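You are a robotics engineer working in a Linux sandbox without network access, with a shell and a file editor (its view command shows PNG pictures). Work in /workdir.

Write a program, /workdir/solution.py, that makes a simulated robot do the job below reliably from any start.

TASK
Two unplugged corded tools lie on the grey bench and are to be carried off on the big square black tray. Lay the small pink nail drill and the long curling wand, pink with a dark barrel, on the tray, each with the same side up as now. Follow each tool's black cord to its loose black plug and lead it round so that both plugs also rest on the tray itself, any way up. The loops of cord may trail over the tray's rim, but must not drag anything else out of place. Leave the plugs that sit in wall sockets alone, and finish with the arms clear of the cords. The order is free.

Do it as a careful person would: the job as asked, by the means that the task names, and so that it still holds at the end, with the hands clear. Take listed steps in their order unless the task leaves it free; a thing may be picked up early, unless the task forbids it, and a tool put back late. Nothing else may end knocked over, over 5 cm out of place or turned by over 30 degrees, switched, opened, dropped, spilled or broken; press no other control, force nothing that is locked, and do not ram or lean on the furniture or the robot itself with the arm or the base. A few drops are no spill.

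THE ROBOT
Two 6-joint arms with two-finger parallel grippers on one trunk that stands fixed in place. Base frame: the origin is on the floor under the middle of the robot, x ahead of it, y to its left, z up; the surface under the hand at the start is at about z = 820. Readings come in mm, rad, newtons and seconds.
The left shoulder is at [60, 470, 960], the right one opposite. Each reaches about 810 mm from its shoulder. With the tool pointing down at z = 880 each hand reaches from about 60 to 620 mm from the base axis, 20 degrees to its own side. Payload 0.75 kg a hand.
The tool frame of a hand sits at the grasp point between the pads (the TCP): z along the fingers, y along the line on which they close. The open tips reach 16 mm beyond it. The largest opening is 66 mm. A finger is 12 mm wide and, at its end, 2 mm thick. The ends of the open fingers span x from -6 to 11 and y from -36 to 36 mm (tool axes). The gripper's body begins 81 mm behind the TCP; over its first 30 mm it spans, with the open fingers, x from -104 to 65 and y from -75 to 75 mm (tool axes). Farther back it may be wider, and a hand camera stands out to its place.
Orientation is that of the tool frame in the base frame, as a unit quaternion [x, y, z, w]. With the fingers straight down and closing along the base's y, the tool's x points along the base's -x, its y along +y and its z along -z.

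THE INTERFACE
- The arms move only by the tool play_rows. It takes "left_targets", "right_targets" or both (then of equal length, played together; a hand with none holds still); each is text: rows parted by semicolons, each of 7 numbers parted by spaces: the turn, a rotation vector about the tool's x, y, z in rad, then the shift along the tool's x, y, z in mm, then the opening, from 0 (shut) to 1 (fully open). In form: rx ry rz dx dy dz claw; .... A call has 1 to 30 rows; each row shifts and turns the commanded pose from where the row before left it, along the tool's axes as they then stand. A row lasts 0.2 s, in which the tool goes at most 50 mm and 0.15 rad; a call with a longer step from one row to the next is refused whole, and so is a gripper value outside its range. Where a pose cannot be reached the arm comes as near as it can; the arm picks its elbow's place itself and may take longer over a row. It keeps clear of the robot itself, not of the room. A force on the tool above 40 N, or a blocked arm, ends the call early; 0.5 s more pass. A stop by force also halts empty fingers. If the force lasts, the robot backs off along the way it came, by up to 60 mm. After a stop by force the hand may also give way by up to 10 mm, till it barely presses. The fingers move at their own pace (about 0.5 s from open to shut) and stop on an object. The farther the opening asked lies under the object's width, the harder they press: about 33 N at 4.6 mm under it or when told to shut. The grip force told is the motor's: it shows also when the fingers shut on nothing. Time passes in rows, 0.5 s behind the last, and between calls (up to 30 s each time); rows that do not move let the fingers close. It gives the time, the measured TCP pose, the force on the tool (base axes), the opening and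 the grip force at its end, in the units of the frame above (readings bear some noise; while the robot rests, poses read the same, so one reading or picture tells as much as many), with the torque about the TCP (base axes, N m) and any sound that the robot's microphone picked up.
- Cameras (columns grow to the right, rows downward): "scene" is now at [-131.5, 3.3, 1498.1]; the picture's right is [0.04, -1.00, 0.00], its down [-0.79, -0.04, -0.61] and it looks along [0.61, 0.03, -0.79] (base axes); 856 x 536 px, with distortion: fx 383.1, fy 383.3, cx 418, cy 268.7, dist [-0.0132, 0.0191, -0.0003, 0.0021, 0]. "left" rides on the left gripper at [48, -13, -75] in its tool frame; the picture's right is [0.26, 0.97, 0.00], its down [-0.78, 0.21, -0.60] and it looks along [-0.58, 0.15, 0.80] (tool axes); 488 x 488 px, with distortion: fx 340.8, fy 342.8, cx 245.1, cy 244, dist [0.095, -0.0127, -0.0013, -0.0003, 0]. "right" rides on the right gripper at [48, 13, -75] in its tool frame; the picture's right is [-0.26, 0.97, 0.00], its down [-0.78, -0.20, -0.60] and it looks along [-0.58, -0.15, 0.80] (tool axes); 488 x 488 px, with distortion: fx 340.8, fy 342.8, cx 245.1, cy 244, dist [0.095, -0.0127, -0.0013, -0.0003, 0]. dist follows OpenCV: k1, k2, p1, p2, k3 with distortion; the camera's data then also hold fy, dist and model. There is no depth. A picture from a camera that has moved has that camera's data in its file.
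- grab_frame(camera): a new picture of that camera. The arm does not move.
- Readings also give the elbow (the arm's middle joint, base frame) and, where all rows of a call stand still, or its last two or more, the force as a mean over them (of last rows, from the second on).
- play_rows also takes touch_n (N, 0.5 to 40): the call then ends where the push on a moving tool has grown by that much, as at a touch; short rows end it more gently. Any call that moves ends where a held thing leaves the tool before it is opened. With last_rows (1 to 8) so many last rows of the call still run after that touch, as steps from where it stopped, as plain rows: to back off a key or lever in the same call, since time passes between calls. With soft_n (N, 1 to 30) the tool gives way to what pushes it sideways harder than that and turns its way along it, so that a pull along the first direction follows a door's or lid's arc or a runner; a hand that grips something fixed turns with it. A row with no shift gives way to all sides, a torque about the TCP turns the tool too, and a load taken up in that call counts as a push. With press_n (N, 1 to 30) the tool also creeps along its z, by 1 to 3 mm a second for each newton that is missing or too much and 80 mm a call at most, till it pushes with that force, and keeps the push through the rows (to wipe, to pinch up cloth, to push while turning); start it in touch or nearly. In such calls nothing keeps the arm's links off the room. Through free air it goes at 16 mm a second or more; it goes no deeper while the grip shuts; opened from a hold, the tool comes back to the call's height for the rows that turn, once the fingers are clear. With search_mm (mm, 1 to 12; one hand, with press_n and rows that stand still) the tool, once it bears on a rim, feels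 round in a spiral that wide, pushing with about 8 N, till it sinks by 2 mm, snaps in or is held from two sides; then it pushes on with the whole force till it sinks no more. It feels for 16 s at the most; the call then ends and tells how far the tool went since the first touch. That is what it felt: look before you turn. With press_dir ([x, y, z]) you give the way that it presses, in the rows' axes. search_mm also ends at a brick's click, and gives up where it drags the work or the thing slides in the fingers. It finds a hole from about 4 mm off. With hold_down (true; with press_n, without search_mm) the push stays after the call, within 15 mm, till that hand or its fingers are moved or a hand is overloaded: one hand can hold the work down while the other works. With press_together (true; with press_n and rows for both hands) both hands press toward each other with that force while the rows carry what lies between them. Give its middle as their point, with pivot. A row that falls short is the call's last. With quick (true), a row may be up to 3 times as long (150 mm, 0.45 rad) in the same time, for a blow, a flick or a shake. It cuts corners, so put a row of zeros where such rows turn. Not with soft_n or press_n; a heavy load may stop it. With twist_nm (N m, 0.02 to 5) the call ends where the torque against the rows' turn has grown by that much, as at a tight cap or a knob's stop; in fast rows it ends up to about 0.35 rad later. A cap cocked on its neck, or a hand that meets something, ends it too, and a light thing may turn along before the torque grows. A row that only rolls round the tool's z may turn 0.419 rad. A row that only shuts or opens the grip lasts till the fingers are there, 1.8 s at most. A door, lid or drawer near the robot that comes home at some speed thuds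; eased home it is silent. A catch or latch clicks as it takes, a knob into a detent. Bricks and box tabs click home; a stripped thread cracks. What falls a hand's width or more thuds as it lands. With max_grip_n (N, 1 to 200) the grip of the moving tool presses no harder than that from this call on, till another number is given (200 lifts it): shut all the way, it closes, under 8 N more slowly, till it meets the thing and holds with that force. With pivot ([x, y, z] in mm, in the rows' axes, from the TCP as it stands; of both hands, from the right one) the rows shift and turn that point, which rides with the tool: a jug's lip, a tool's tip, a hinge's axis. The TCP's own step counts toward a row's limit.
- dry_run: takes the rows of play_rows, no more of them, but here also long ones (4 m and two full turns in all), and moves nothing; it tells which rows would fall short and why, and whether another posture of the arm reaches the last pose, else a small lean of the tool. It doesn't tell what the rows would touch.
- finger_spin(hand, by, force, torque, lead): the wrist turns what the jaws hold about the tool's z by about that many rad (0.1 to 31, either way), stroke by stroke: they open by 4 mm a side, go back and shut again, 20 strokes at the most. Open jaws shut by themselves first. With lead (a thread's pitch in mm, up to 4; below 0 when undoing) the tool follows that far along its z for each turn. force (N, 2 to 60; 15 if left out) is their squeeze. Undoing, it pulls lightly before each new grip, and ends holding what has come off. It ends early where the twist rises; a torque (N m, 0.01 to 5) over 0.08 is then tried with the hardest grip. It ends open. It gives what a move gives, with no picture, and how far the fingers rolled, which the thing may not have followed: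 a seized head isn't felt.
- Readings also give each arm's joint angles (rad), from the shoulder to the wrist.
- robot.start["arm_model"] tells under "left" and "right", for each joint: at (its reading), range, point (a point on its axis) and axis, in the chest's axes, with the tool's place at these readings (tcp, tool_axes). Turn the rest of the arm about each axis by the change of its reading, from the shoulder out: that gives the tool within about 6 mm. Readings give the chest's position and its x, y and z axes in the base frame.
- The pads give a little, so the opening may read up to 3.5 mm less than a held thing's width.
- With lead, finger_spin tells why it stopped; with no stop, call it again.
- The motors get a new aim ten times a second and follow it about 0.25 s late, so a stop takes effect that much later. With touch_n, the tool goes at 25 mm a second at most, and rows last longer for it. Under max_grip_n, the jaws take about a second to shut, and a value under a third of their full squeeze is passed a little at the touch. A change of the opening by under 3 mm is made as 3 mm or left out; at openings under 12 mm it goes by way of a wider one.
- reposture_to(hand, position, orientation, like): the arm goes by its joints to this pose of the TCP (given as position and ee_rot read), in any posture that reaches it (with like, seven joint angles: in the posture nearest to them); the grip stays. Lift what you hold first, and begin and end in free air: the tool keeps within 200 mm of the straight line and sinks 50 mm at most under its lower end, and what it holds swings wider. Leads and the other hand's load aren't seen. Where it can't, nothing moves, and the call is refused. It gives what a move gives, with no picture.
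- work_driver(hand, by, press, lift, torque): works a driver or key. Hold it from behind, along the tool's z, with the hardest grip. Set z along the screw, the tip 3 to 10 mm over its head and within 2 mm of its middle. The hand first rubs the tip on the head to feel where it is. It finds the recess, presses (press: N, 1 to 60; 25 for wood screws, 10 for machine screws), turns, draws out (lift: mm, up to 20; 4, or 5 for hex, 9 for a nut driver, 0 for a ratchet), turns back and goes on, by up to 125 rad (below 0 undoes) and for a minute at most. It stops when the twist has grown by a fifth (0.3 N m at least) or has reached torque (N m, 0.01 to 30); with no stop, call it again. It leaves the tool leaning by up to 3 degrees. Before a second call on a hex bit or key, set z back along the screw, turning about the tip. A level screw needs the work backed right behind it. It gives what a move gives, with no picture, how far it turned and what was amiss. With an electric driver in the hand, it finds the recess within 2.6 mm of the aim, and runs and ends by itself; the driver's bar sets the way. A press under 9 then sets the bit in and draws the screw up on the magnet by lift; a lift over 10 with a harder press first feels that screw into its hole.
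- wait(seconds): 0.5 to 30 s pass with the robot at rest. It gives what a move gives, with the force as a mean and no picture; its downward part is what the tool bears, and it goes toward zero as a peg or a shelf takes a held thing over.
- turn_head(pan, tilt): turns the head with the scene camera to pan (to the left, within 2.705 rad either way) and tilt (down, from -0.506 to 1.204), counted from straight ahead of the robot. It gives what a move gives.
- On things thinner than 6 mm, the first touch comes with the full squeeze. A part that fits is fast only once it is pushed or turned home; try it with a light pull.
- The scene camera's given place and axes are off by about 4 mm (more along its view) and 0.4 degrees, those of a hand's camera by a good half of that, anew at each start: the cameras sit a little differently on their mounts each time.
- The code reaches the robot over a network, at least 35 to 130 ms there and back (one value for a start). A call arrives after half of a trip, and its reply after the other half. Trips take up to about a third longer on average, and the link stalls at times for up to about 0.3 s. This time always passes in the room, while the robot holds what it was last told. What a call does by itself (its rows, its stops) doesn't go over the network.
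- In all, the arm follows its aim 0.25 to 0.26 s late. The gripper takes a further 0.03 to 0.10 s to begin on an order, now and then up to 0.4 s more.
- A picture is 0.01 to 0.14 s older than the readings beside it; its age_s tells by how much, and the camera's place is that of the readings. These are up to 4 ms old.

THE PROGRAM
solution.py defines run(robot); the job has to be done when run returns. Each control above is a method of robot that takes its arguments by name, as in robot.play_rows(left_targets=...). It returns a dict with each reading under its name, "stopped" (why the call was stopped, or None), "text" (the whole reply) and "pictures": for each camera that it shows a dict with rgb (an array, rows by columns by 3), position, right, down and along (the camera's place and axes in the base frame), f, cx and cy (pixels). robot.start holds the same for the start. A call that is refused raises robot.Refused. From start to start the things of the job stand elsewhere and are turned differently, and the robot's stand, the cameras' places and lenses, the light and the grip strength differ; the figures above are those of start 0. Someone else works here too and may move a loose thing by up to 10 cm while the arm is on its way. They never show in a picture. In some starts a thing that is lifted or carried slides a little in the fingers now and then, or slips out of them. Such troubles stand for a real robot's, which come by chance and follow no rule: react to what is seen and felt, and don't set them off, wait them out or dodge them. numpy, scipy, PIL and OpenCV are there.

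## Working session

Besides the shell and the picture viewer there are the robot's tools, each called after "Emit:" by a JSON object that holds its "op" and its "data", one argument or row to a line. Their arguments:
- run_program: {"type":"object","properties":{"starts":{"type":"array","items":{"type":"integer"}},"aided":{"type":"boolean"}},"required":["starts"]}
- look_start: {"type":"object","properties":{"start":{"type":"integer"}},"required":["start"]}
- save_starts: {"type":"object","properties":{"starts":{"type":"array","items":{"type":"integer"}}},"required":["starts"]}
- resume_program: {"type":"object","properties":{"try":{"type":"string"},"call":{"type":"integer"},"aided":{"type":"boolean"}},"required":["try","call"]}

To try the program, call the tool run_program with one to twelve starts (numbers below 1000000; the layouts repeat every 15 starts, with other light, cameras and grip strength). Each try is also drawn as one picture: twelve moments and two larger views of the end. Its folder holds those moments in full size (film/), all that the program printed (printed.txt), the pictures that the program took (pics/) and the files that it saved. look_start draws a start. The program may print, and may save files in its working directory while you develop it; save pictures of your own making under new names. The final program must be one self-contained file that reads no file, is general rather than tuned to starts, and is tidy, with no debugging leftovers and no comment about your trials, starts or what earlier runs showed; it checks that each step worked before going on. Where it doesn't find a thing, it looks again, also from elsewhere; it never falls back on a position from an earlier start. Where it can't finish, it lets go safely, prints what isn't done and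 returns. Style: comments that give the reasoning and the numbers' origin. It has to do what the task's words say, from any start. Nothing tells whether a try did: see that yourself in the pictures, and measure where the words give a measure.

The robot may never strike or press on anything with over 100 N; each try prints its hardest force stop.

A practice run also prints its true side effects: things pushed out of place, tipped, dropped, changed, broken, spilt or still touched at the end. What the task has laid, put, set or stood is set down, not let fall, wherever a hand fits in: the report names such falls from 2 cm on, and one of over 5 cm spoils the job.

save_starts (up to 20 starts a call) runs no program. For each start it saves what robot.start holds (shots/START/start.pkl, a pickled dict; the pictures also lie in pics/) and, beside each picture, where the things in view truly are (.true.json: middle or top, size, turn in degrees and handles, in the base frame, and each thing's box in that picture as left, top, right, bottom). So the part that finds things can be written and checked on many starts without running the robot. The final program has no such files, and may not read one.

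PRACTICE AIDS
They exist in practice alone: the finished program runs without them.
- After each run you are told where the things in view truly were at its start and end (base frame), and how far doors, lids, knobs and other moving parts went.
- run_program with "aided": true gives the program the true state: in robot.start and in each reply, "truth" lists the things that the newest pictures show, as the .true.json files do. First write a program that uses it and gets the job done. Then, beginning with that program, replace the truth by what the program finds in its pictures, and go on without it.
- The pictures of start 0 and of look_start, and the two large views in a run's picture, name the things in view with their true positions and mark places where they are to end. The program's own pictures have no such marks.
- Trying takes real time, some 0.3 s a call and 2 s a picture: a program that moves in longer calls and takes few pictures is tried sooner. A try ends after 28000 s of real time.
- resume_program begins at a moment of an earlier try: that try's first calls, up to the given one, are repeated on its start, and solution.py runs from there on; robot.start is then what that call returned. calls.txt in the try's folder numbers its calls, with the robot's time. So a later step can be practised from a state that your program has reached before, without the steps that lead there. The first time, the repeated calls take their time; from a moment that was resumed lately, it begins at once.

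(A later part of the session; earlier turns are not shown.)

View /workdir/view/a.png

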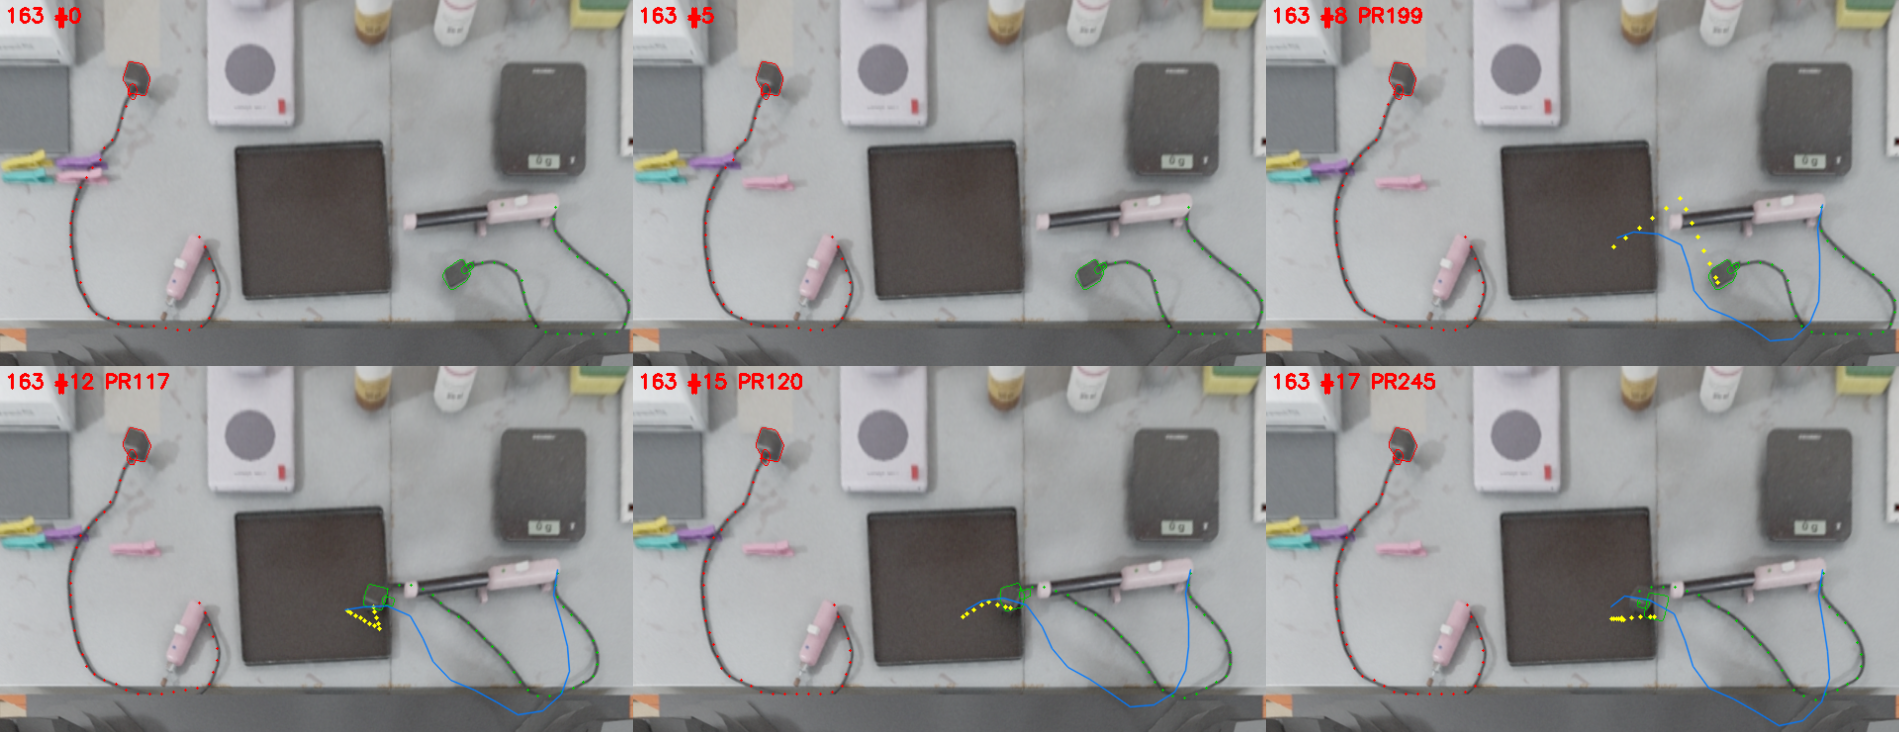

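```bash
cd /workdir/dev && wc -l parts/*.py && cat parts/00_head.py parts/10_things.py parts/90_job.py
```

```text
    98 parts/00_head.py
    79 parts/10_things.py
   137 parts/20_view.py
   117 parts/30_find.py
   178 parts/40_cords.py
   120 parts/50_survey.py
    87 parts/55_close.py
   144 parts/60_model.py
    50 parts/65_reach.py
   143 parts/70_bench.py
   391 parts/75_plan.py
    87 parts/77_clips.py
   132 parts/80_arm.py
   305 parts/90_job.py
    32 parts/99_dev.py
  2100 total
"""Lay a nail drill, a curling wand and their two plugs on the black tray.

The program works in rounds. It parks the arms, surveys the bench with the head
camera and traces each cord from its tool to its plug. It then tries out many ways
of carrying the next thing on a model of the cord, and takes the one that drags
nothing and leaves the loop on the bench. The hand camera guides each grasp. The
next survey checks the result, and whatever is not on the tray is taken again.

Units are mm, rad and N; places are in the base frame.
"""
import contextlib
import copy
from types import SimpleNamespace

import cv2
import numpy as np
from scipy import ndimage
from scipy.spatial.transform import Rotation

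UP = np.array([0.0, 0.0, 1.0])
BENCH_Z = 820.0                 # given with the task
TRAY_HALF = 150.0               # the tray is 300 mm square,
TRAY_INNER = 145.0              # with a rim about 5 mm thick
TRAY_FLOOR = BENCH_Z + 4.0
TRAY_RIM = BENCH_Z + 14.0
CORD_RADIUS = 3.5


# ---------------------------------------------------------------- geometry

def wrap(angle):
    return (angle + np.pi) % (2 * np.pi) - np.pi


def length(v):
    return np.linalg.norm(v, axis=-1)


def unit(v):
    return v / np.maximum(length(v), 1e-9)[..., None]


def heading(v):
    return np.arctan2(v[..., 1], v[..., 0])


def along(angle):
    """The level unit vector(s) with this heading."""
    return np.stack([np.cos(angle), np.sin(angle), np.zeros_like(angle)], -1)


def turn(vector):
    """Rotation matrices for rotation vectors of any leading shape."""
    vector = np.asarray(vector, float)
    return Rotation.from_rotvec(vector.reshape(-1, 3)).as_matrix().reshape(vector.shape + (3,))


def turn_z(angle):
    return turn(np.multiply.outer(angle, UP))


def resample(line, count):
    """So many points, evenly spaced along a polyline."""
    run = np.r_[0, np.cumsum(length(np.diff(line, axis=0)))]
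    at = np.linspace(0, run[-1], count)
    return np.stack([np.interp(at, run, column) for column in line.T], -1)


def ramp(value, zero, one):
    """A soft threshold: 0 at `zero`, 1 at `one`."""
    return np.clip((value - zero) / (one - zero), 0.0, 1.0)


def rounded_box(low, high, radius):
    """Points whose convex hull is a box with rounded edges."""
    low, high = np.add(low, radius), np.subtract(high, radius)
    grid = np.stack(np.meshgrid(*[[-1, -0.45, -0.01, 0.01, 0.45, 1]] * 3), -1).reshape(-1, 3)
    normals = unit(grid[np.abs(grid).max(1) == 1])
    return np.where(normals > 0, high, low) + radius * normals


def climb(score, start, steps, halvings=4):
    """Pattern search for the maximum of `score`; returns (value, parameters)."""
    best, steps = np.array(start, float), np.array(steps, float)
    value = score(best)
    for _ in range(halvings):
        for _ in range(12):
            before = value
            for move in np.diag(steps)[steps > 0]:
                for trial in (best + move, best - move):
                    result = score(trial)
                    if result > value:
                        value, best = result, trial
                        break
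            if value == before:
                break
        steps /= 2
    return value, best
# ---------------------------------------------------------------- the things

class Shape:
    """A thing's measures. Its frame sits in the middle of the part that is gripped,
    with x pointing away from the cord and z up."""

    def __init__(self, name, size, rounding, rest, anchor, outline, grasp, widths):
        self.name = name
        self.size = np.array(size, float)
        self.body = rounded_box(-self.size / 2, self.size / 2, rounding)
        self.rest = rest                            # the frame's height over its support
        self.anchor = np.array([anchor, 0.0, 0.0])  # where the cord begins
        self.discs = np.array(outline, float)       # the footprint as discs: x, y, radius
        self.grasp = np.array(grasp, float)         # the TCP's place
        self.widths = widths                        # what a sound grip on it may read


# Measured on the things. The fingers keep off the rocker switches, which sit on top
# near the middle of both bodies, and take the tools near their centres of mass.
DRILL = Shape("nail drill", (130, 28, 28), 10, 14, -65,
              [(-52, 0, 21), (-26, 0, 15), (0, 0, 15), (26, 0, 15), (52, 0, 15),
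               (74, 0, 9), (92, 0, 6), (110, 0, 6)], (-14, 0, 8), (22, 38))
WAND = Shape("curling wand", (140, 34, 34), 10, 25, -70,
             [(-57, -11, 13), (-57, 11, 13), (-30, 0, 18), (0, 0, 18), (30, 0, 18), (55, 0, 18),
              (70, -22, 10), (70, 22, 10), (85, 0, 13), (110, 0, 13), (135, 0, 13),
              (162, 0, 13), (190, 0, 13), (217, 0, 15)], (38, 0, 2), (28, 44))
PLUG = Shape("plug", (39, 35, 25), 5, 30, -36, [(0, 0, 26), (-28, 0, 8)], (0, 0, -1), (20, 54))
# A hair clip's frame sits in its flat base, with x toward the raised handle.
CLIP = Shape("hair clip", (100, 13, 3), 1, 1.5, 0, [(x, 0, 7) for x in range(-44, 45, 11)],
             (0, 0, 16), (8, 19))
CLIP_HUES = {"pink": 0.35, "purple": 0.97, "teal": 3.2, "yellow": 4.9}  # headings of (red, blue) over green
CORD_LENGTH = {DRILL: 870.0, WAND: 770.0}   # from the tool's rear end to the plug's sleeve

WAND_BARREL = rounded_box((66, -12.5, -12.5), (220, 12.5, 12.5), 11)
WAND_TIP = rounded_box((212, -12.5, -12.5), (230, 12.5, 12.5), 8)
PLUG_SLEEVE = rounded_box((-37, -5.5, -5.5), (-15, 5.5, 5.5), 4)
CLIP_HINGE, CLIP_HEIGHT = 22.0, 18.0
CLIP_RIDGE = np.array([(-50, 5), (-22, 10), (CLIP_HINGE, 12), (50, 23)])   # x and z along its top
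CLIP_LEVER = [np.array([(x, y, z - down) for x, z in profile for y in (-6.5, 6.5) for down in (0, 3)])
              for profile in ([*CLIP_RIDGE[:3], (CLIP_HINGE + 4, 3)], CLIP_RIDGE[2:])]
TRAY_SIZE = (2 * TRAY_HALF, 2 * TRAY_HALF, TRAY_RIM - BENCH_Z)
SCALE_SIZE = (220, 170, 18)
SCALE_TOP = BENCH_Z + SCALE_SIZE[2]
MIXER_SIZE = (270, 170, 20)     # its foot; the column stands at the far end


class Pose:
    """A place, a heading of the x axis, a roll about that axis, and its dip."""

    def __init__(self, position, yaw, roll=0.0, dip=0.0):
        self.position, self.yaw, self.roll, self.dip = np.array(position, float), float(yaw), roll, dip
        (cy, cr, cd), (sy, sr, sd) = np.cos([yaw, roll, dip]), np.sin([yaw, roll, dip])
        self.axes = (np.array([[cy * cd, -sy, cy * sd], [sy * cd, cy, sy * sd], [-sd, 0, cd]])
                     @ np.array([[1, 0, 0], [0, cr, -sr], [0, sr, cr]]))

    def place(self, points):
        return np.asarray(points, float) @ self.axes.T + self.position

    def local(self, points):
        return (points - self.position) @ self.axes


def standing_box(size):
    return rounded_box((-size[0] / 2, -size[1] / 2, 0), (size[0] / 2, size[1] / 2, size[2]), 4)


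def outside(pose, size, points):
    """How far the points lie outside a box's footprint; negative inside."""
    return (np.abs(pose.local(points)[..., :2]) - np.array(size[:2]) / 2).max(-1)


def other_tool(shape):
    return DRILL if shape is WAND else WAND


def parts_of(shape, pose):
    """A thing's convex parts, for its silhouette."""
    extras = {DRILL: [], WAND: [WAND_BARREL, WAND_TIP], PLUG: [PLUG_SLEEVE], CLIP: CLIP_LEVER}[shape]
    return [pose.place(part) for part in [shape.body] + extras]
# ---------------------------------------------------------------- the job

HEAD_POSES = ((0.0, 0.88), (0.2, 0.98), (-0.2, 0.98), (0.0, 0.75))  # the first shows the whole bench
MOST_ROUNDS = 18    # four moves do the job if nothing goes wrong
CLIP_OPENING = 28.0  # narrow enough for the fingers to fit between two clips


class Job:
    def __init__(self, robot):
        self.robot = robot
        self.arms = {side: Arm(robot, side) for side in (1, -1)}
        self.rng = np.random.default_rng(0)
        self.survey = None
        self.greys = {}         # the bench's colour in each hand camera
        self.histories = {WAND: History(), DRILL: History()}
        self.expected, self.sighted, self.missed = {}, {}, []       # hints for the next survey
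        self.confirmed = set()  # the tools whose plugs the survey has from a hand camera
        self.wand_goal = None   # kept free while the drill goes first
        self.order_changed = False
        self.clips, self.clip_homes = {}, {}    # the hair clips as last and as first seen

    def picture(self, camera):
        return shot(self.robot, camera)  #DEV
        return self.robot.grab_frame(camera=camera)["pictures"][camera]

    def look(self):
        """Park the arms and survey the bench; from other head poses too, if a thing is
        missing or in doubt."""
        self.park()
        found = []
        for pan, tilt in HEAD_POSES:
            self.robot.turn_head(pan=pan, tilt=tilt)
            try:
                survey = Survey(self.picture("scene"), self.expected, self.sighted, self.missed)
            except NotFound:
                if not found and (pan, tilt) == HEAD_POSES[-1]:
                    raise
                continue
            survey.shot = SHOTS[-1]  #DEV
            found.append((sum(survey.doubts.values()), pan, tilt, survey))
            if not any(survey.doubts.values()):
                break
        _, pan, tilt, survey = min(found)
        self.robot.turn_head(pan=pan, tilt=tilt)
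        self.survey = survey
        keep_survey(self)  #DEV
        self.clips, self.clip_homes = {**self.clips, **survey.clips}, {**survey.clips, **self.clip_homes}
        self.confirmed, self.sighted = set(self.sighted), {}
        self.expected = {shape: np.vstack([line, survey.plugs[shape].position])
                         for shape, line in survey.lines.items()}
        for shape, history in self.histories.items():
            history.pinned = history.pinned and survey.crossed(shape)
        for arm in self.arms.values():
            if arm not in self.greys:
                self.greys[arm] = View(self.picture(arm.name), survey.bare_bench()).grey

    def park(self):
        for arm in self.arms.values():
            if length(arm.aim - shoulder_of(arm.side) - PARK) > 30:
                arm.park()

    def plan_for(self, shape):
        """(planner, moves) for this tool and its plug; no moves if nothing is left to do."""
        survey, history = self.survey, self.histories[shape]
        if survey.doubts[shape] and history.misses >= 3:    # the hand cameras can't find it either
            return None, []
        if all(survey.on_tray(shape)):
            if survey.lines[shape][:, 0].min() > BASE_EDGE or not history.touch_ups:
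                return None, []
            history.touch_ups -= 1
        planner = Planner(survey, shape, history, self.rng, self.wand_goal)
        cost, history.plan = planner.search()  #DEV
        note("PLAN", shape.name, cost, *["\n      %s" % m for m in history.plan])  #DEV
        return planner, history.plan  #DEV
        history.plan = planner.search()[1]
        return planner, history.plan

    def plan(self):
        """The wand goes first, as it fits only along a diagonal, unless it would come to
        lie on the drill's cord."""
        for shape, history in self.histories.items():
            if history.pinned and history.touch_ups and not all(self.survey.on_tray(shape)):
                history.touch_ups -= 1      # pulling on this cord would tow the other tool and the tray
                planner = Planner(self.survey, other_tool(shape), self.histories[other_tool(shape)], self.rng)
                planner.history.plan = planner.step_off()
                note("PLAN step off", planner.history.plan)  #DEV
                return planner, planner.history.plan
        if self.wand_goal is not None:
            planner, moves = self.plan_for(DRILL)
            if len(moves):
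                return planner, moves
            self.wand_goal = None
        planner, moves = self.plan_for(WAND)
        if not len(moves):
            return self.plan_for(DRILL)
        goals = [Pose((m[GOAL_X], m[GOAL_Y], TRAY_FLOOR), m[GOAL_YAW]) for m in moves if not m[END]]
        if goals and not self.order_changed and not all(self.survey.on_tray(DRILL)):
            if gaps(discs_at(WAND, goals[-1].position, goals[-1].yaw), planner.bench.other_cord).min() < 15:
                self.wand_goal, self.order_changed = goals[-1], True
                return self.plan_for(DRILL)
        return planner, moves

    def hand_view(self, arm):
        return View(self.picture(arm.name), self.survey.bare_bench(), self.greys[arm])

    def grasp(self, arm, planner, seen, move):
        """Take hold of a thing, with two looks on the way down. Returns its pose as this
        arm's readings have it, or None if the plan has to be made anew."""
        tool, shape = planner.shapes[0], planner.shapes[int(move[END])]
        confirmed = shape is PLUG and tool in self.confirmed

        def hand_for(pose):
            return [path[0] for path in hand_path(planner.bench, shape, pose, move)]

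        def close_up(expected, spread):
            view = self.hand_view(arm)
            pose, match = (plug_close_up(view, expected, spread) if shape is PLUG
                           else tool_close_up(view, shape, expected))
            keep_close(shape, expected, pose, match, self.greys[arm])  #DEV
            yaw = expected.yaw + wrap(2 * (pose.yaw - expected.yaw)) / 2 if confirmed else pose.yaw
            return Pose(levelled(view, pose, seen), yaw) if match > 0.48 else None

        def differs(pose, other, distance):
            return length(pose.position - other.position) > distance or abs(wrap(pose.yaw - other.yaw)) > 0.33

        arm.hover(*hand_for(seen))
        pose = close_up(seen, 16)
        if pose is None:
            if self.survey.doubts[tool] or not any(length(seen.position - place) < 25 for place in self.missed):
                self.missed.append(seen.position)
                return None
            pose = seen     # the head has now seen it there twice; the grip will tell
        elif confirmed and length(pose.position - seen.position) < 32:
            # A tumbled plug looks different from each side; the closing fingers square it up.
            pose = Pose(pose.position, seen.yaw + np.clip(pose.yaw - seen.yaw, -0.3, 0.3))
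        elif differs(pose, seen, 32):
            if shape is PLUG:
                self.sighted[tool] = pose
            return None
        arm.draw_near(*hand_for(pose))
        closer = close_up(pose, 5)
        if closer is not None and not differs(closer, pose, 14):
            pose = closer
        return pose if arm.take(shape, *hand_for(pose)) else None

    def follow_tray(self, position, axes):
        """A pose of the hand, moved along with the tray if that has been shifted."""
        old = self.survey.tray
        new = self.survey.tray_in(self.picture("scene"))
        note("tray shift", new.position - old.position, new.yaw - old.yaw)  #DEV
        if length(new.position - old.position) < 12 or outside(old, TRAY_SIZE, position) > 0:
            return position, axes
        return new.place(old.local(position)), new.axes @ old.axes.T @ axes

    def carry(self, arm, positions, axes):
        """Take the held thing along a path and set it down; if the way is blocked, back
        where it was. Returns whether it has got to the path's end."""
        arrived = False
        way = positions[:, 2] > positions[-1, 2] + 30
        try:
            arm.follow(positions[way], axes[way], 25)
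            goal, goal_axes = self.follow_tray(positions[-1], axes[-1])
            arm.follow([goal + (arm.aim[2] - goal[2]) * UP, goal + 22 * UP], [goal_axes] * 2, 20)
            arrived = True
        except Stopped as stop:
            note("STOP", stop)  #DEV
            arm.set_opening(0.0)
            if arm.width < EMPTY:   # it has slipped out
                return False
            goal, goal_axes = positions[0], axes[0]
            reached = length(positions - arm.position).argmin()
            arm.follow(positions[reached:0:-1], axes[reached:0:-1], 25)
        arm.set_down(goal, goal_axes)
        return arrived

    def perform(self, planner, move):
        end, arm = int(move[END]), self.arms[move[SIDE]]
        tool, shape = planner.shapes[0], planner.shapes[end]
        seen = (self.survey.tools, self.survey.plugs)[end][tool]
        keep_plan(planner, move)  #DEV
        pose = self.grasp(arm, planner, seen, move)
        planner.history.misses = planner.history.misses + 1 if pose is None else 0
        if pose is None:
            note("NO GRASP")  #DEV
            return
        future = planner.advance(planner.now.take([0]), end, move[None])
        # The hand's and the head's views differ mostly by the arm's own error, which it
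        # has at the goal as well.
        move = move.copy()
        move[[GOAL_X, GOAL_Y]] += np.clip(0.6 * (pose.position - seen.position)[:2], -9, 9)
        move[GOAL_YAW] += wrap(pose.yaw - seen.yaw)
        positions, axes = hand_path(planner.bench, shape, pose, move)
        self.histories[other_tool(tool)].pinned |= not end      # until the survey shows it lying clear
        if self.carry(arm, positions, axes):
            self.expected[tool], history = np.vstack([future.root, future.nodes()[0]]), planner.history
            history.plan, history.last_end = history.plan[1:], end
            history.detours += planner.done[end] or outside(planner.tray, TRAY_SIZE, positions[-1]) > 0

    def approach_clip(self, planner, colour, hold, move):
        """Bring the hand over a clip, with two looks. Returns the move's path, or None."""
        arm, pose = self.arms[move[SIDE]], planner.clip

        def path():
            return hand_path(planner.bench, CLIP, Pose(pose.place((hold, 0, 0)), pose.yaw), move)

        for approach in (arm.hover, arm.draw_near):
            approach(*[poses[0] for poses in path()])
            view = self.hand_view(arm)
            fit = find_clip(view, colour, length((GRID - pose.position)[..., :2]) < 90, free_height=True)
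            note("clip close", fit and flat(fit) - flat(pose))  #DEV
            if fit is None or is_astray(fit, planner.clip):
                return None
            pose = Pose(levelled(view, fit, planner.clip), fit.yaw)
        # The arm's own error is the same at the goal.
        move[[GOAL_X, GOAL_Y]] += (pose.position - planner.clip.position)[:2]
        move[GOAL_YAW] += wrap(pose.yaw - planner.clip.yaw)
        return path()

    def unthread(self, colour):
        planner = ClipPlanner(self.survey, self.clips, colour, self.rng)
        hold, move, shifts = planner.way_off(*threading(self.survey, planner.clip))
        note("UNTHREAD", colour, threading(self.survey, planner.clip), hold, shifts.round().tolist())  #DEV
        if move is None or not (path := self.approach_clip(planner, colour, hold, move)):
            return
        arm, position, axes = self.arms[move[SIDE]], path[0][0], path[1][0]
        if hold > CLIP_HINGE:   # with the fingertips on it, 8 mm over the bench, the handle is right down
            arm.set_opening(5.0)
            arm.arrive(position + 7 * UP, axes, 6)
        elif not arm.take(CLIP, position, axes, CLIP_OPENING):
            return
        arm.follow(arm.aim + shifts, [axes] * 2, 7)
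        if hold < CLIP_HINGE:
            arm.set_opening(CLIP_OPENING)

    def put_back(self, colour):
        planner = ClipPlanner(self.survey, self.clips, colour, self.rng)
        hold, move = planner.way_home(self.clip_homes[colour])
        note("PUT BACK", colour, hold, move)  #DEV
        if move is not None and (path := self.approach_clip(planner, colour, hold, move)):
            arm = self.arms[move[SIDE]]
            if arm.take(CLIP, path[0][0], path[1][0], CLIP_OPENING):
                self.carry(arm, *path)

    def threaded_clips(self):
        """The nearest first, as it opens the way for those behind it."""
        clips = self.survey.clips
        return sorted((colour for colour in clips if threading(self.survey, clips[colour])),
                      key=lambda colour: clips[colour].position[0])

    def stray_clips(self):
        return [colour for colour, pose in self.survey.clips.items() if is_astray(pose, self.clip_homes[colour])]

    def see_to_clips(self, pending, action):
        """Act on each clip that is listed, and once more if it still is."""
        tried = []
        while colours := [colour for colour in pending() if tried.count(colour) < 2]:
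            tried.append(colours[0])
            self.attempt(action, colours[0])

    def attempt(self, action, *arguments):
        """One round: act, end safely if the arm is stopped, and see what has come of it."""
        try:
            action(*arguments)
        except Stopped:
            note("STOPPED")  #DEV
            for arm in self.arms.values():
                arm.let_go()
        self.look()

    def work(self):
        """Go on till a survey shows nothing left to do. Returns what is not done."""
        self.look()
        self.see_to_clips(self.threaded_clips, self.unthread)
        for _ in range(MOST_ROUNDS):
            planner, moves = self.plan()
            if len(moves):
                self.attempt(self.perform, planner, moves[0])
            elif all(self.survey.on_tray(WAND) + self.survey.on_tray(DRILL)):
                break
        self.see_to_clips(lambda: [c for c in self.threaded_clips() if c in self.stray_clips()], self.unthread)
        self.see_to_clips(self.stray_clips, self.put_back)
        undone = ["the %s hair clip is out of place" % colour for colour in self.stray_clips()]
        for shape, line in self.survey.lines.items():
            checks = zip(self.survey.on_tray(shape) + [not self.survey.doubts[shape], line[:, 0].min() > BASE_EDGE - 10],
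                         (" is not on the tray", "'s plug is not on the tray", "'s plug was not found for sure",
                          "'s cord may touch the robot"))
            undone += ["the " + shape.name + fault for good, fault in checks if not good]
        return undone


def run(robot):
    global SAVE; SAVE = True  #DEV
    job = Job(robot)
    try:
        undone = job.work()
    except NotFound as missing:
        undone = ["cannot find %s, so the job is left as it stands" % missing]
    except robot.Refused as refusal:
        undone = ["the robot refused a move (%s), so the job is left as it stands" % refusal]
        for arm in job.arms.values():
            with contextlib.suppress(robot.Refused):
                arm.aim, arm.aim_axes = arm.position, arm.axes
                arm.let_go()
                arm.park()
    print("Not done: " + "; ".join(undone) if undone else "Both tools and both plugs lie on the tray.")
```

```bash
cd /workdir/dev && cat parts/80_arm.py parts/99_dev.py; cat build.py ed.py
```

```text
# ---------------------------------------------------------------- moving the arms

FULL_OPENING = 66.0
EMPTY = 8.0             # fingers that shut further hold nothing, or only a cord
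ROW_TURN = 0.14         # a row may turn by 0.15 rad at most
NEAR = np.array([0.0, 0.0, -45.0])      # from a grasp: the fingertips are still just above the thing
PARK = np.array([260.0, 0.0, 160.0])    # from the shoulder: there the arm hides none of the things


class Stopped(Exception):
    pass


class Arm:
    """Rows are steps from the commanded pose, so that is kept here beside the measured one."""

    def __init__(self, robot, side):
        self.robot, self.side, self.name = robot, side, "left" if side > 0 else "right"
        self.read(robot.start)
        self.aim, self.aim_axes, self.opening = self.position, self.axes, FULL_OPENING

    def read(self, reply):
        self.position = np.array(reply[self.name + "_position"], float)
        self.axes = Rotation.from_quat(reply[self.name + "_ee_rot"]).as_matrix()
        self.width = reply[self.name + "_grip_width"]
        self.reply = reply  #DEV

    def play(self, rows):
        for first in range(0, len(rows), 30):
            text = ";".join(" ".join("%.5f" % value for value in (*row, self.opening / FULL_OPENING))
                            for row in rows[first:first + 30])
            reply = self.robot.play_rows(**{self.name + "_targets": text})
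            self.read(reply)
            note("   ", self.name, reply["time_s"], self.aim.round(), (self.position - self.aim).round(1), "F", reply[self.name + "_force"], "w", self.width, "q", np.array(reply[self.name + "_joint angles"]), reply["stopped"] or "")  #DEV
            if reply["stopped"]:
                self.stop(reply["stopped"])
        # The soft joints give by up to 35 mm and 0.06 rad; much more is a pose out of reach.
        if (length(self.position - self.aim) > 55
                or Rotation.from_matrix(self.axes.T @ self.aim_axes).magnitude() > 0.2):
            self.stop("the arm fell short")

    def stop(self, reason):
        self.aim, self.aim_axes = self.position, self.axes
        raise Stopped(reason)

    def follow(self, positions, axes, step):
        """Go through these poses, by at most `step` mm a row."""
        rows = []
        for position, frame in zip(positions, axes):
            spin, shift = Rotation.from_matrix(self.aim_axes.T @ frame).as_rotvec(), position - self.aim
            count = int(max(length(spin) / ROW_TURN, length(shift) / step) - 1e-3) + 1
            rows += [(*spin / count, *shift @ self.aim_axes @ turn(spin * k / count) / count)
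                     for k in range(count)]
            self.aim, self.aim_axes = position, frame
        self.play(rows)

    def arrive(self, position, axes, step):
        """Go on downward to a pose. The arm trails its aim by the same few mm as long as
        it keeps its direction, so the aim is set off by that much."""
        self.follow([position + self.aim - self.position], [axes], step)

    def swing(self, position, axes):
        """Go straight through free air, turning the way round that the wrist's roll allows."""
        change, ways = axes @ self.aim_axes.T, []
        short = np.arctan2(change[1, 0] - change[0, 1], change[0, 0] + change[1, 1])
        for spin in (short, short - np.copysign(2 * np.pi, short)):
            tilt = Rotation.from_matrix(turn_z(-spin) @ change).as_rotvec()
            count = int(max((abs(spin) + length(tilt)) / ROW_TURN, length(position - self.aim) / 40)) + 2
            shares = np.linspace(0, 1, count)
            positions = self.aim + np.outer(shares, position - self.aim)
            frames = turn_z(shares * spin) @ turn(np.outer(shares, tilt)) @ self.aim_axes
            ways.append((positions[1:], within_reach(self.side, positions, frames)[1:]))
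        self.follow(*min(ways, key=lambda way: posture(self.side, *way)[3].max()), 40)

    def set_opening(self, opening):
        self.opening = min(opening, FULL_OPENING)
        self.play([(0.0,) * 6] * 2)

    def hover(self, position, axes):
        """Come down to where the camera sees the whole of a thing that is to be grasped so."""
        place = position + axes @ HOVER
        self.swing(place + 30 * UP, axes)
        self.follow([place], [within_reach(self.side, place, axes)], 30)

    def draw_near(self, position, axes):
        self.arrive(position + axes @ NEAR, axes, 20)

    def take(self, shape, position, axes, opening=FULL_OPENING):
        """Go on to the grasp and shut the fingers; they open again unless they read the thing's width."""
        if opening != self.opening:
            self.set_opening(opening)
        self.arrive(position, axes, 15)
        self.set_opening(0.0)
        sound = shape.widths[0] < self.width < shape.widths[1]
        if not sound:
            self.set_opening(opening)
        return sound

    def set_down(self, position, axes):
        """Lower the thing till it bears on what is under it, and let go."""
        self.arrive(position - 3 * UP, axes, 10)
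        self.set_opening(self.width + 16)   # no wider, for the neighbours' sake

    def let_go(self):
        """After a stop: if the hand still holds something, lower it till it touches, then open."""
        if self.opening > 0:
            return
        if self.width > EMPTY and self.aim[2] > BENCH_Z + 30:
            with contextlib.suppress(Stopped):
                self.follow([np.r_[self.aim[:2], BENCH_Z + 20]], [self.aim_axes], 8)
        with contextlib.suppress(Stopped):
            self.set_opening(self.width + 16)

    def park(self):
        """Draw the empty fingers out along themselves, rise and go to the parking place."""
        place = shoulder_of(self.side) + PARK
        for _ in range(3):
            try:
                if self.aim[2] < BENCH_Z + 110:
                    # Rising, the hand runs true to its aim, so that is set to where it is.
                    back = (np.r_[self.position[:2], self.aim[2]]
                            - np.outer((12, 45, 90), self.aim_axes[:, 2]) + np.outer((0, 0, 45), UP))
                    self.follow(back, [self.aim_axes] * 2 + [within_reach(self.side, back[2], self.aim_axes)], 25)
                self.opening = FULL_OPENING
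                self.swing(place, DOWN)
                return
            except Stopped:
                continue
        # Elbow up, facing ahead, with the wrist bent down and unturned.
        self.read(self.robot.reposture_to(hand=self.name, position=place.tolist(), orientation=[0, 1, 0, 0],
                                          like=[0, -0.3, 0, 1.7, 0, 1.7, 0]))
        self.aim, self.aim_axes = self.position, self.axes
#DEV-BEGIN
import pickle
LOG = []
SHOTS = []
def note(*a):
    np.set_printoptions(precision=2, suppress=True, linewidth=200)
    LOG.append(' '.join('%.2f' % x if isinstance(x, (float, np.floating)) else str(x) for x in a))
    if SAVE: open('log.txt', 'a').write(LOG[-1] + '\n')
SAVE = False
def dump(): pickle.dump(SHOTS, open('shots.pkl', 'wb'))
def flat(p): return np.r_[p.position, p.yaw, p.roll, p.dip]
def shot(robot, cam):
    r = robot.grab_frame(camera=cam)
    SHOTS.append(dict(tag='', cam=cam, pic=r['pictures'][cam], truth=r.get('truth')))
    dump()
    return r['pictures'][cam]
def keep_survey(job):
    s = job.survey
    if s.shot is not SHOTS[-1]: SHOTS.append(dict(s.shot))
    note('doubts', list(s.doubts.values()), [(c[:2], *np.round(flat(p)[[0, 1, 3]] * (1, 1, 57.3)).astype(int).tolist()) for c, p in s.clips.items()])
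    SHOTS[-1].update(tag='survey', expected={k.name: v for k, v in job.expected.items()}, sighted={k.name: flat(v) for k, v in job.sighted.items()}, missed=list(job.missed),
        tools={k.name: flat(v) for k, v in s.tools.items()}, plugs={k.name: flat(v) for k, v in s.plugs.items()}, lines={k.name: v for k, v in s.lines.items()}, tray=flat(s.tray))
    note('SURVEY', len(SHOTS) - 1, *[(k.name[:4], int(s.on_tray(k)[0]), int(s.on_tray(k)[1]), int(s.lines[k][:, 0].min())) for k in s.tools]); dump()
def keep_close(shape, expected, pose, match, grey):
    SHOTS[-1].update(tag='close', shape=shape.name, expected=flat(expected), pose=flat(pose), match=match, grey=grey)
    note('close', len(SHOTS) - 1, shape.name, (pose.position - expected.position).round(1), wrap(pose.yaw - expected.yaw), pose.roll, 'match', match); dump()
def keep_plan(planner, move):
    e = int(move[END]); f = planner.now.take([0])
    p = hand_paths(planner.bench, planner.shapes[e], f.places[:, e], f.yaws[:, e], move[None], count=20)[0][0]
    planner.advance(f, e, move[None])
    [s for s in SHOTS if s['tag'] == 'survey'][-1].update(move=move, tool=planner.shapes[0].name, path=p, future=np.vstack([f.root, f.nodes()[0]]), wand=None if planner.wand is None else flat(planner.wand)); dump()
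#DEV-END
import glob,re,sys
src=''.join(open(f).read().rstrip()+'\n\n\n' for f in sorted(glob.glob('/workdir/dev/parts/*.py')))
if 'final' in sys.argv:
    src=re.sub(r'#DEV-BEGIN.*?#DEV-END\n','',src,flags=re.S)
    src=''.join(l for l in src.splitlines(True) if '#DEV' not in l)
for f in sys.argv[1:]:
    if f.endswith('.py'): src+=open(f).read()
src=src.rstrip()+'\n';compile(src,'solution.py','exec');open('/workdir/solution.py','w').write(src);print(len(src.splitlines()),'lines')
import glob
def _f(f): return glob.glob('/workdir/dev/parts/%s*.py'%f)[0]
def sub(f,a,b):
    f=_f(f);t=open(f).read(); assert t.count(a)==1,(f,a,t.count(a)); open(f,'w').write(t.replace(a,b))
def cut(f,a,z,b):
    f=_f(f);t=open(f).read(); assert t.count(a)==1,(f,a,t.count(a)); i=t.index(a); j=t.index(z,i) if z else len(t); open(f,'w').write(t[:i]+b+t[j:])
```

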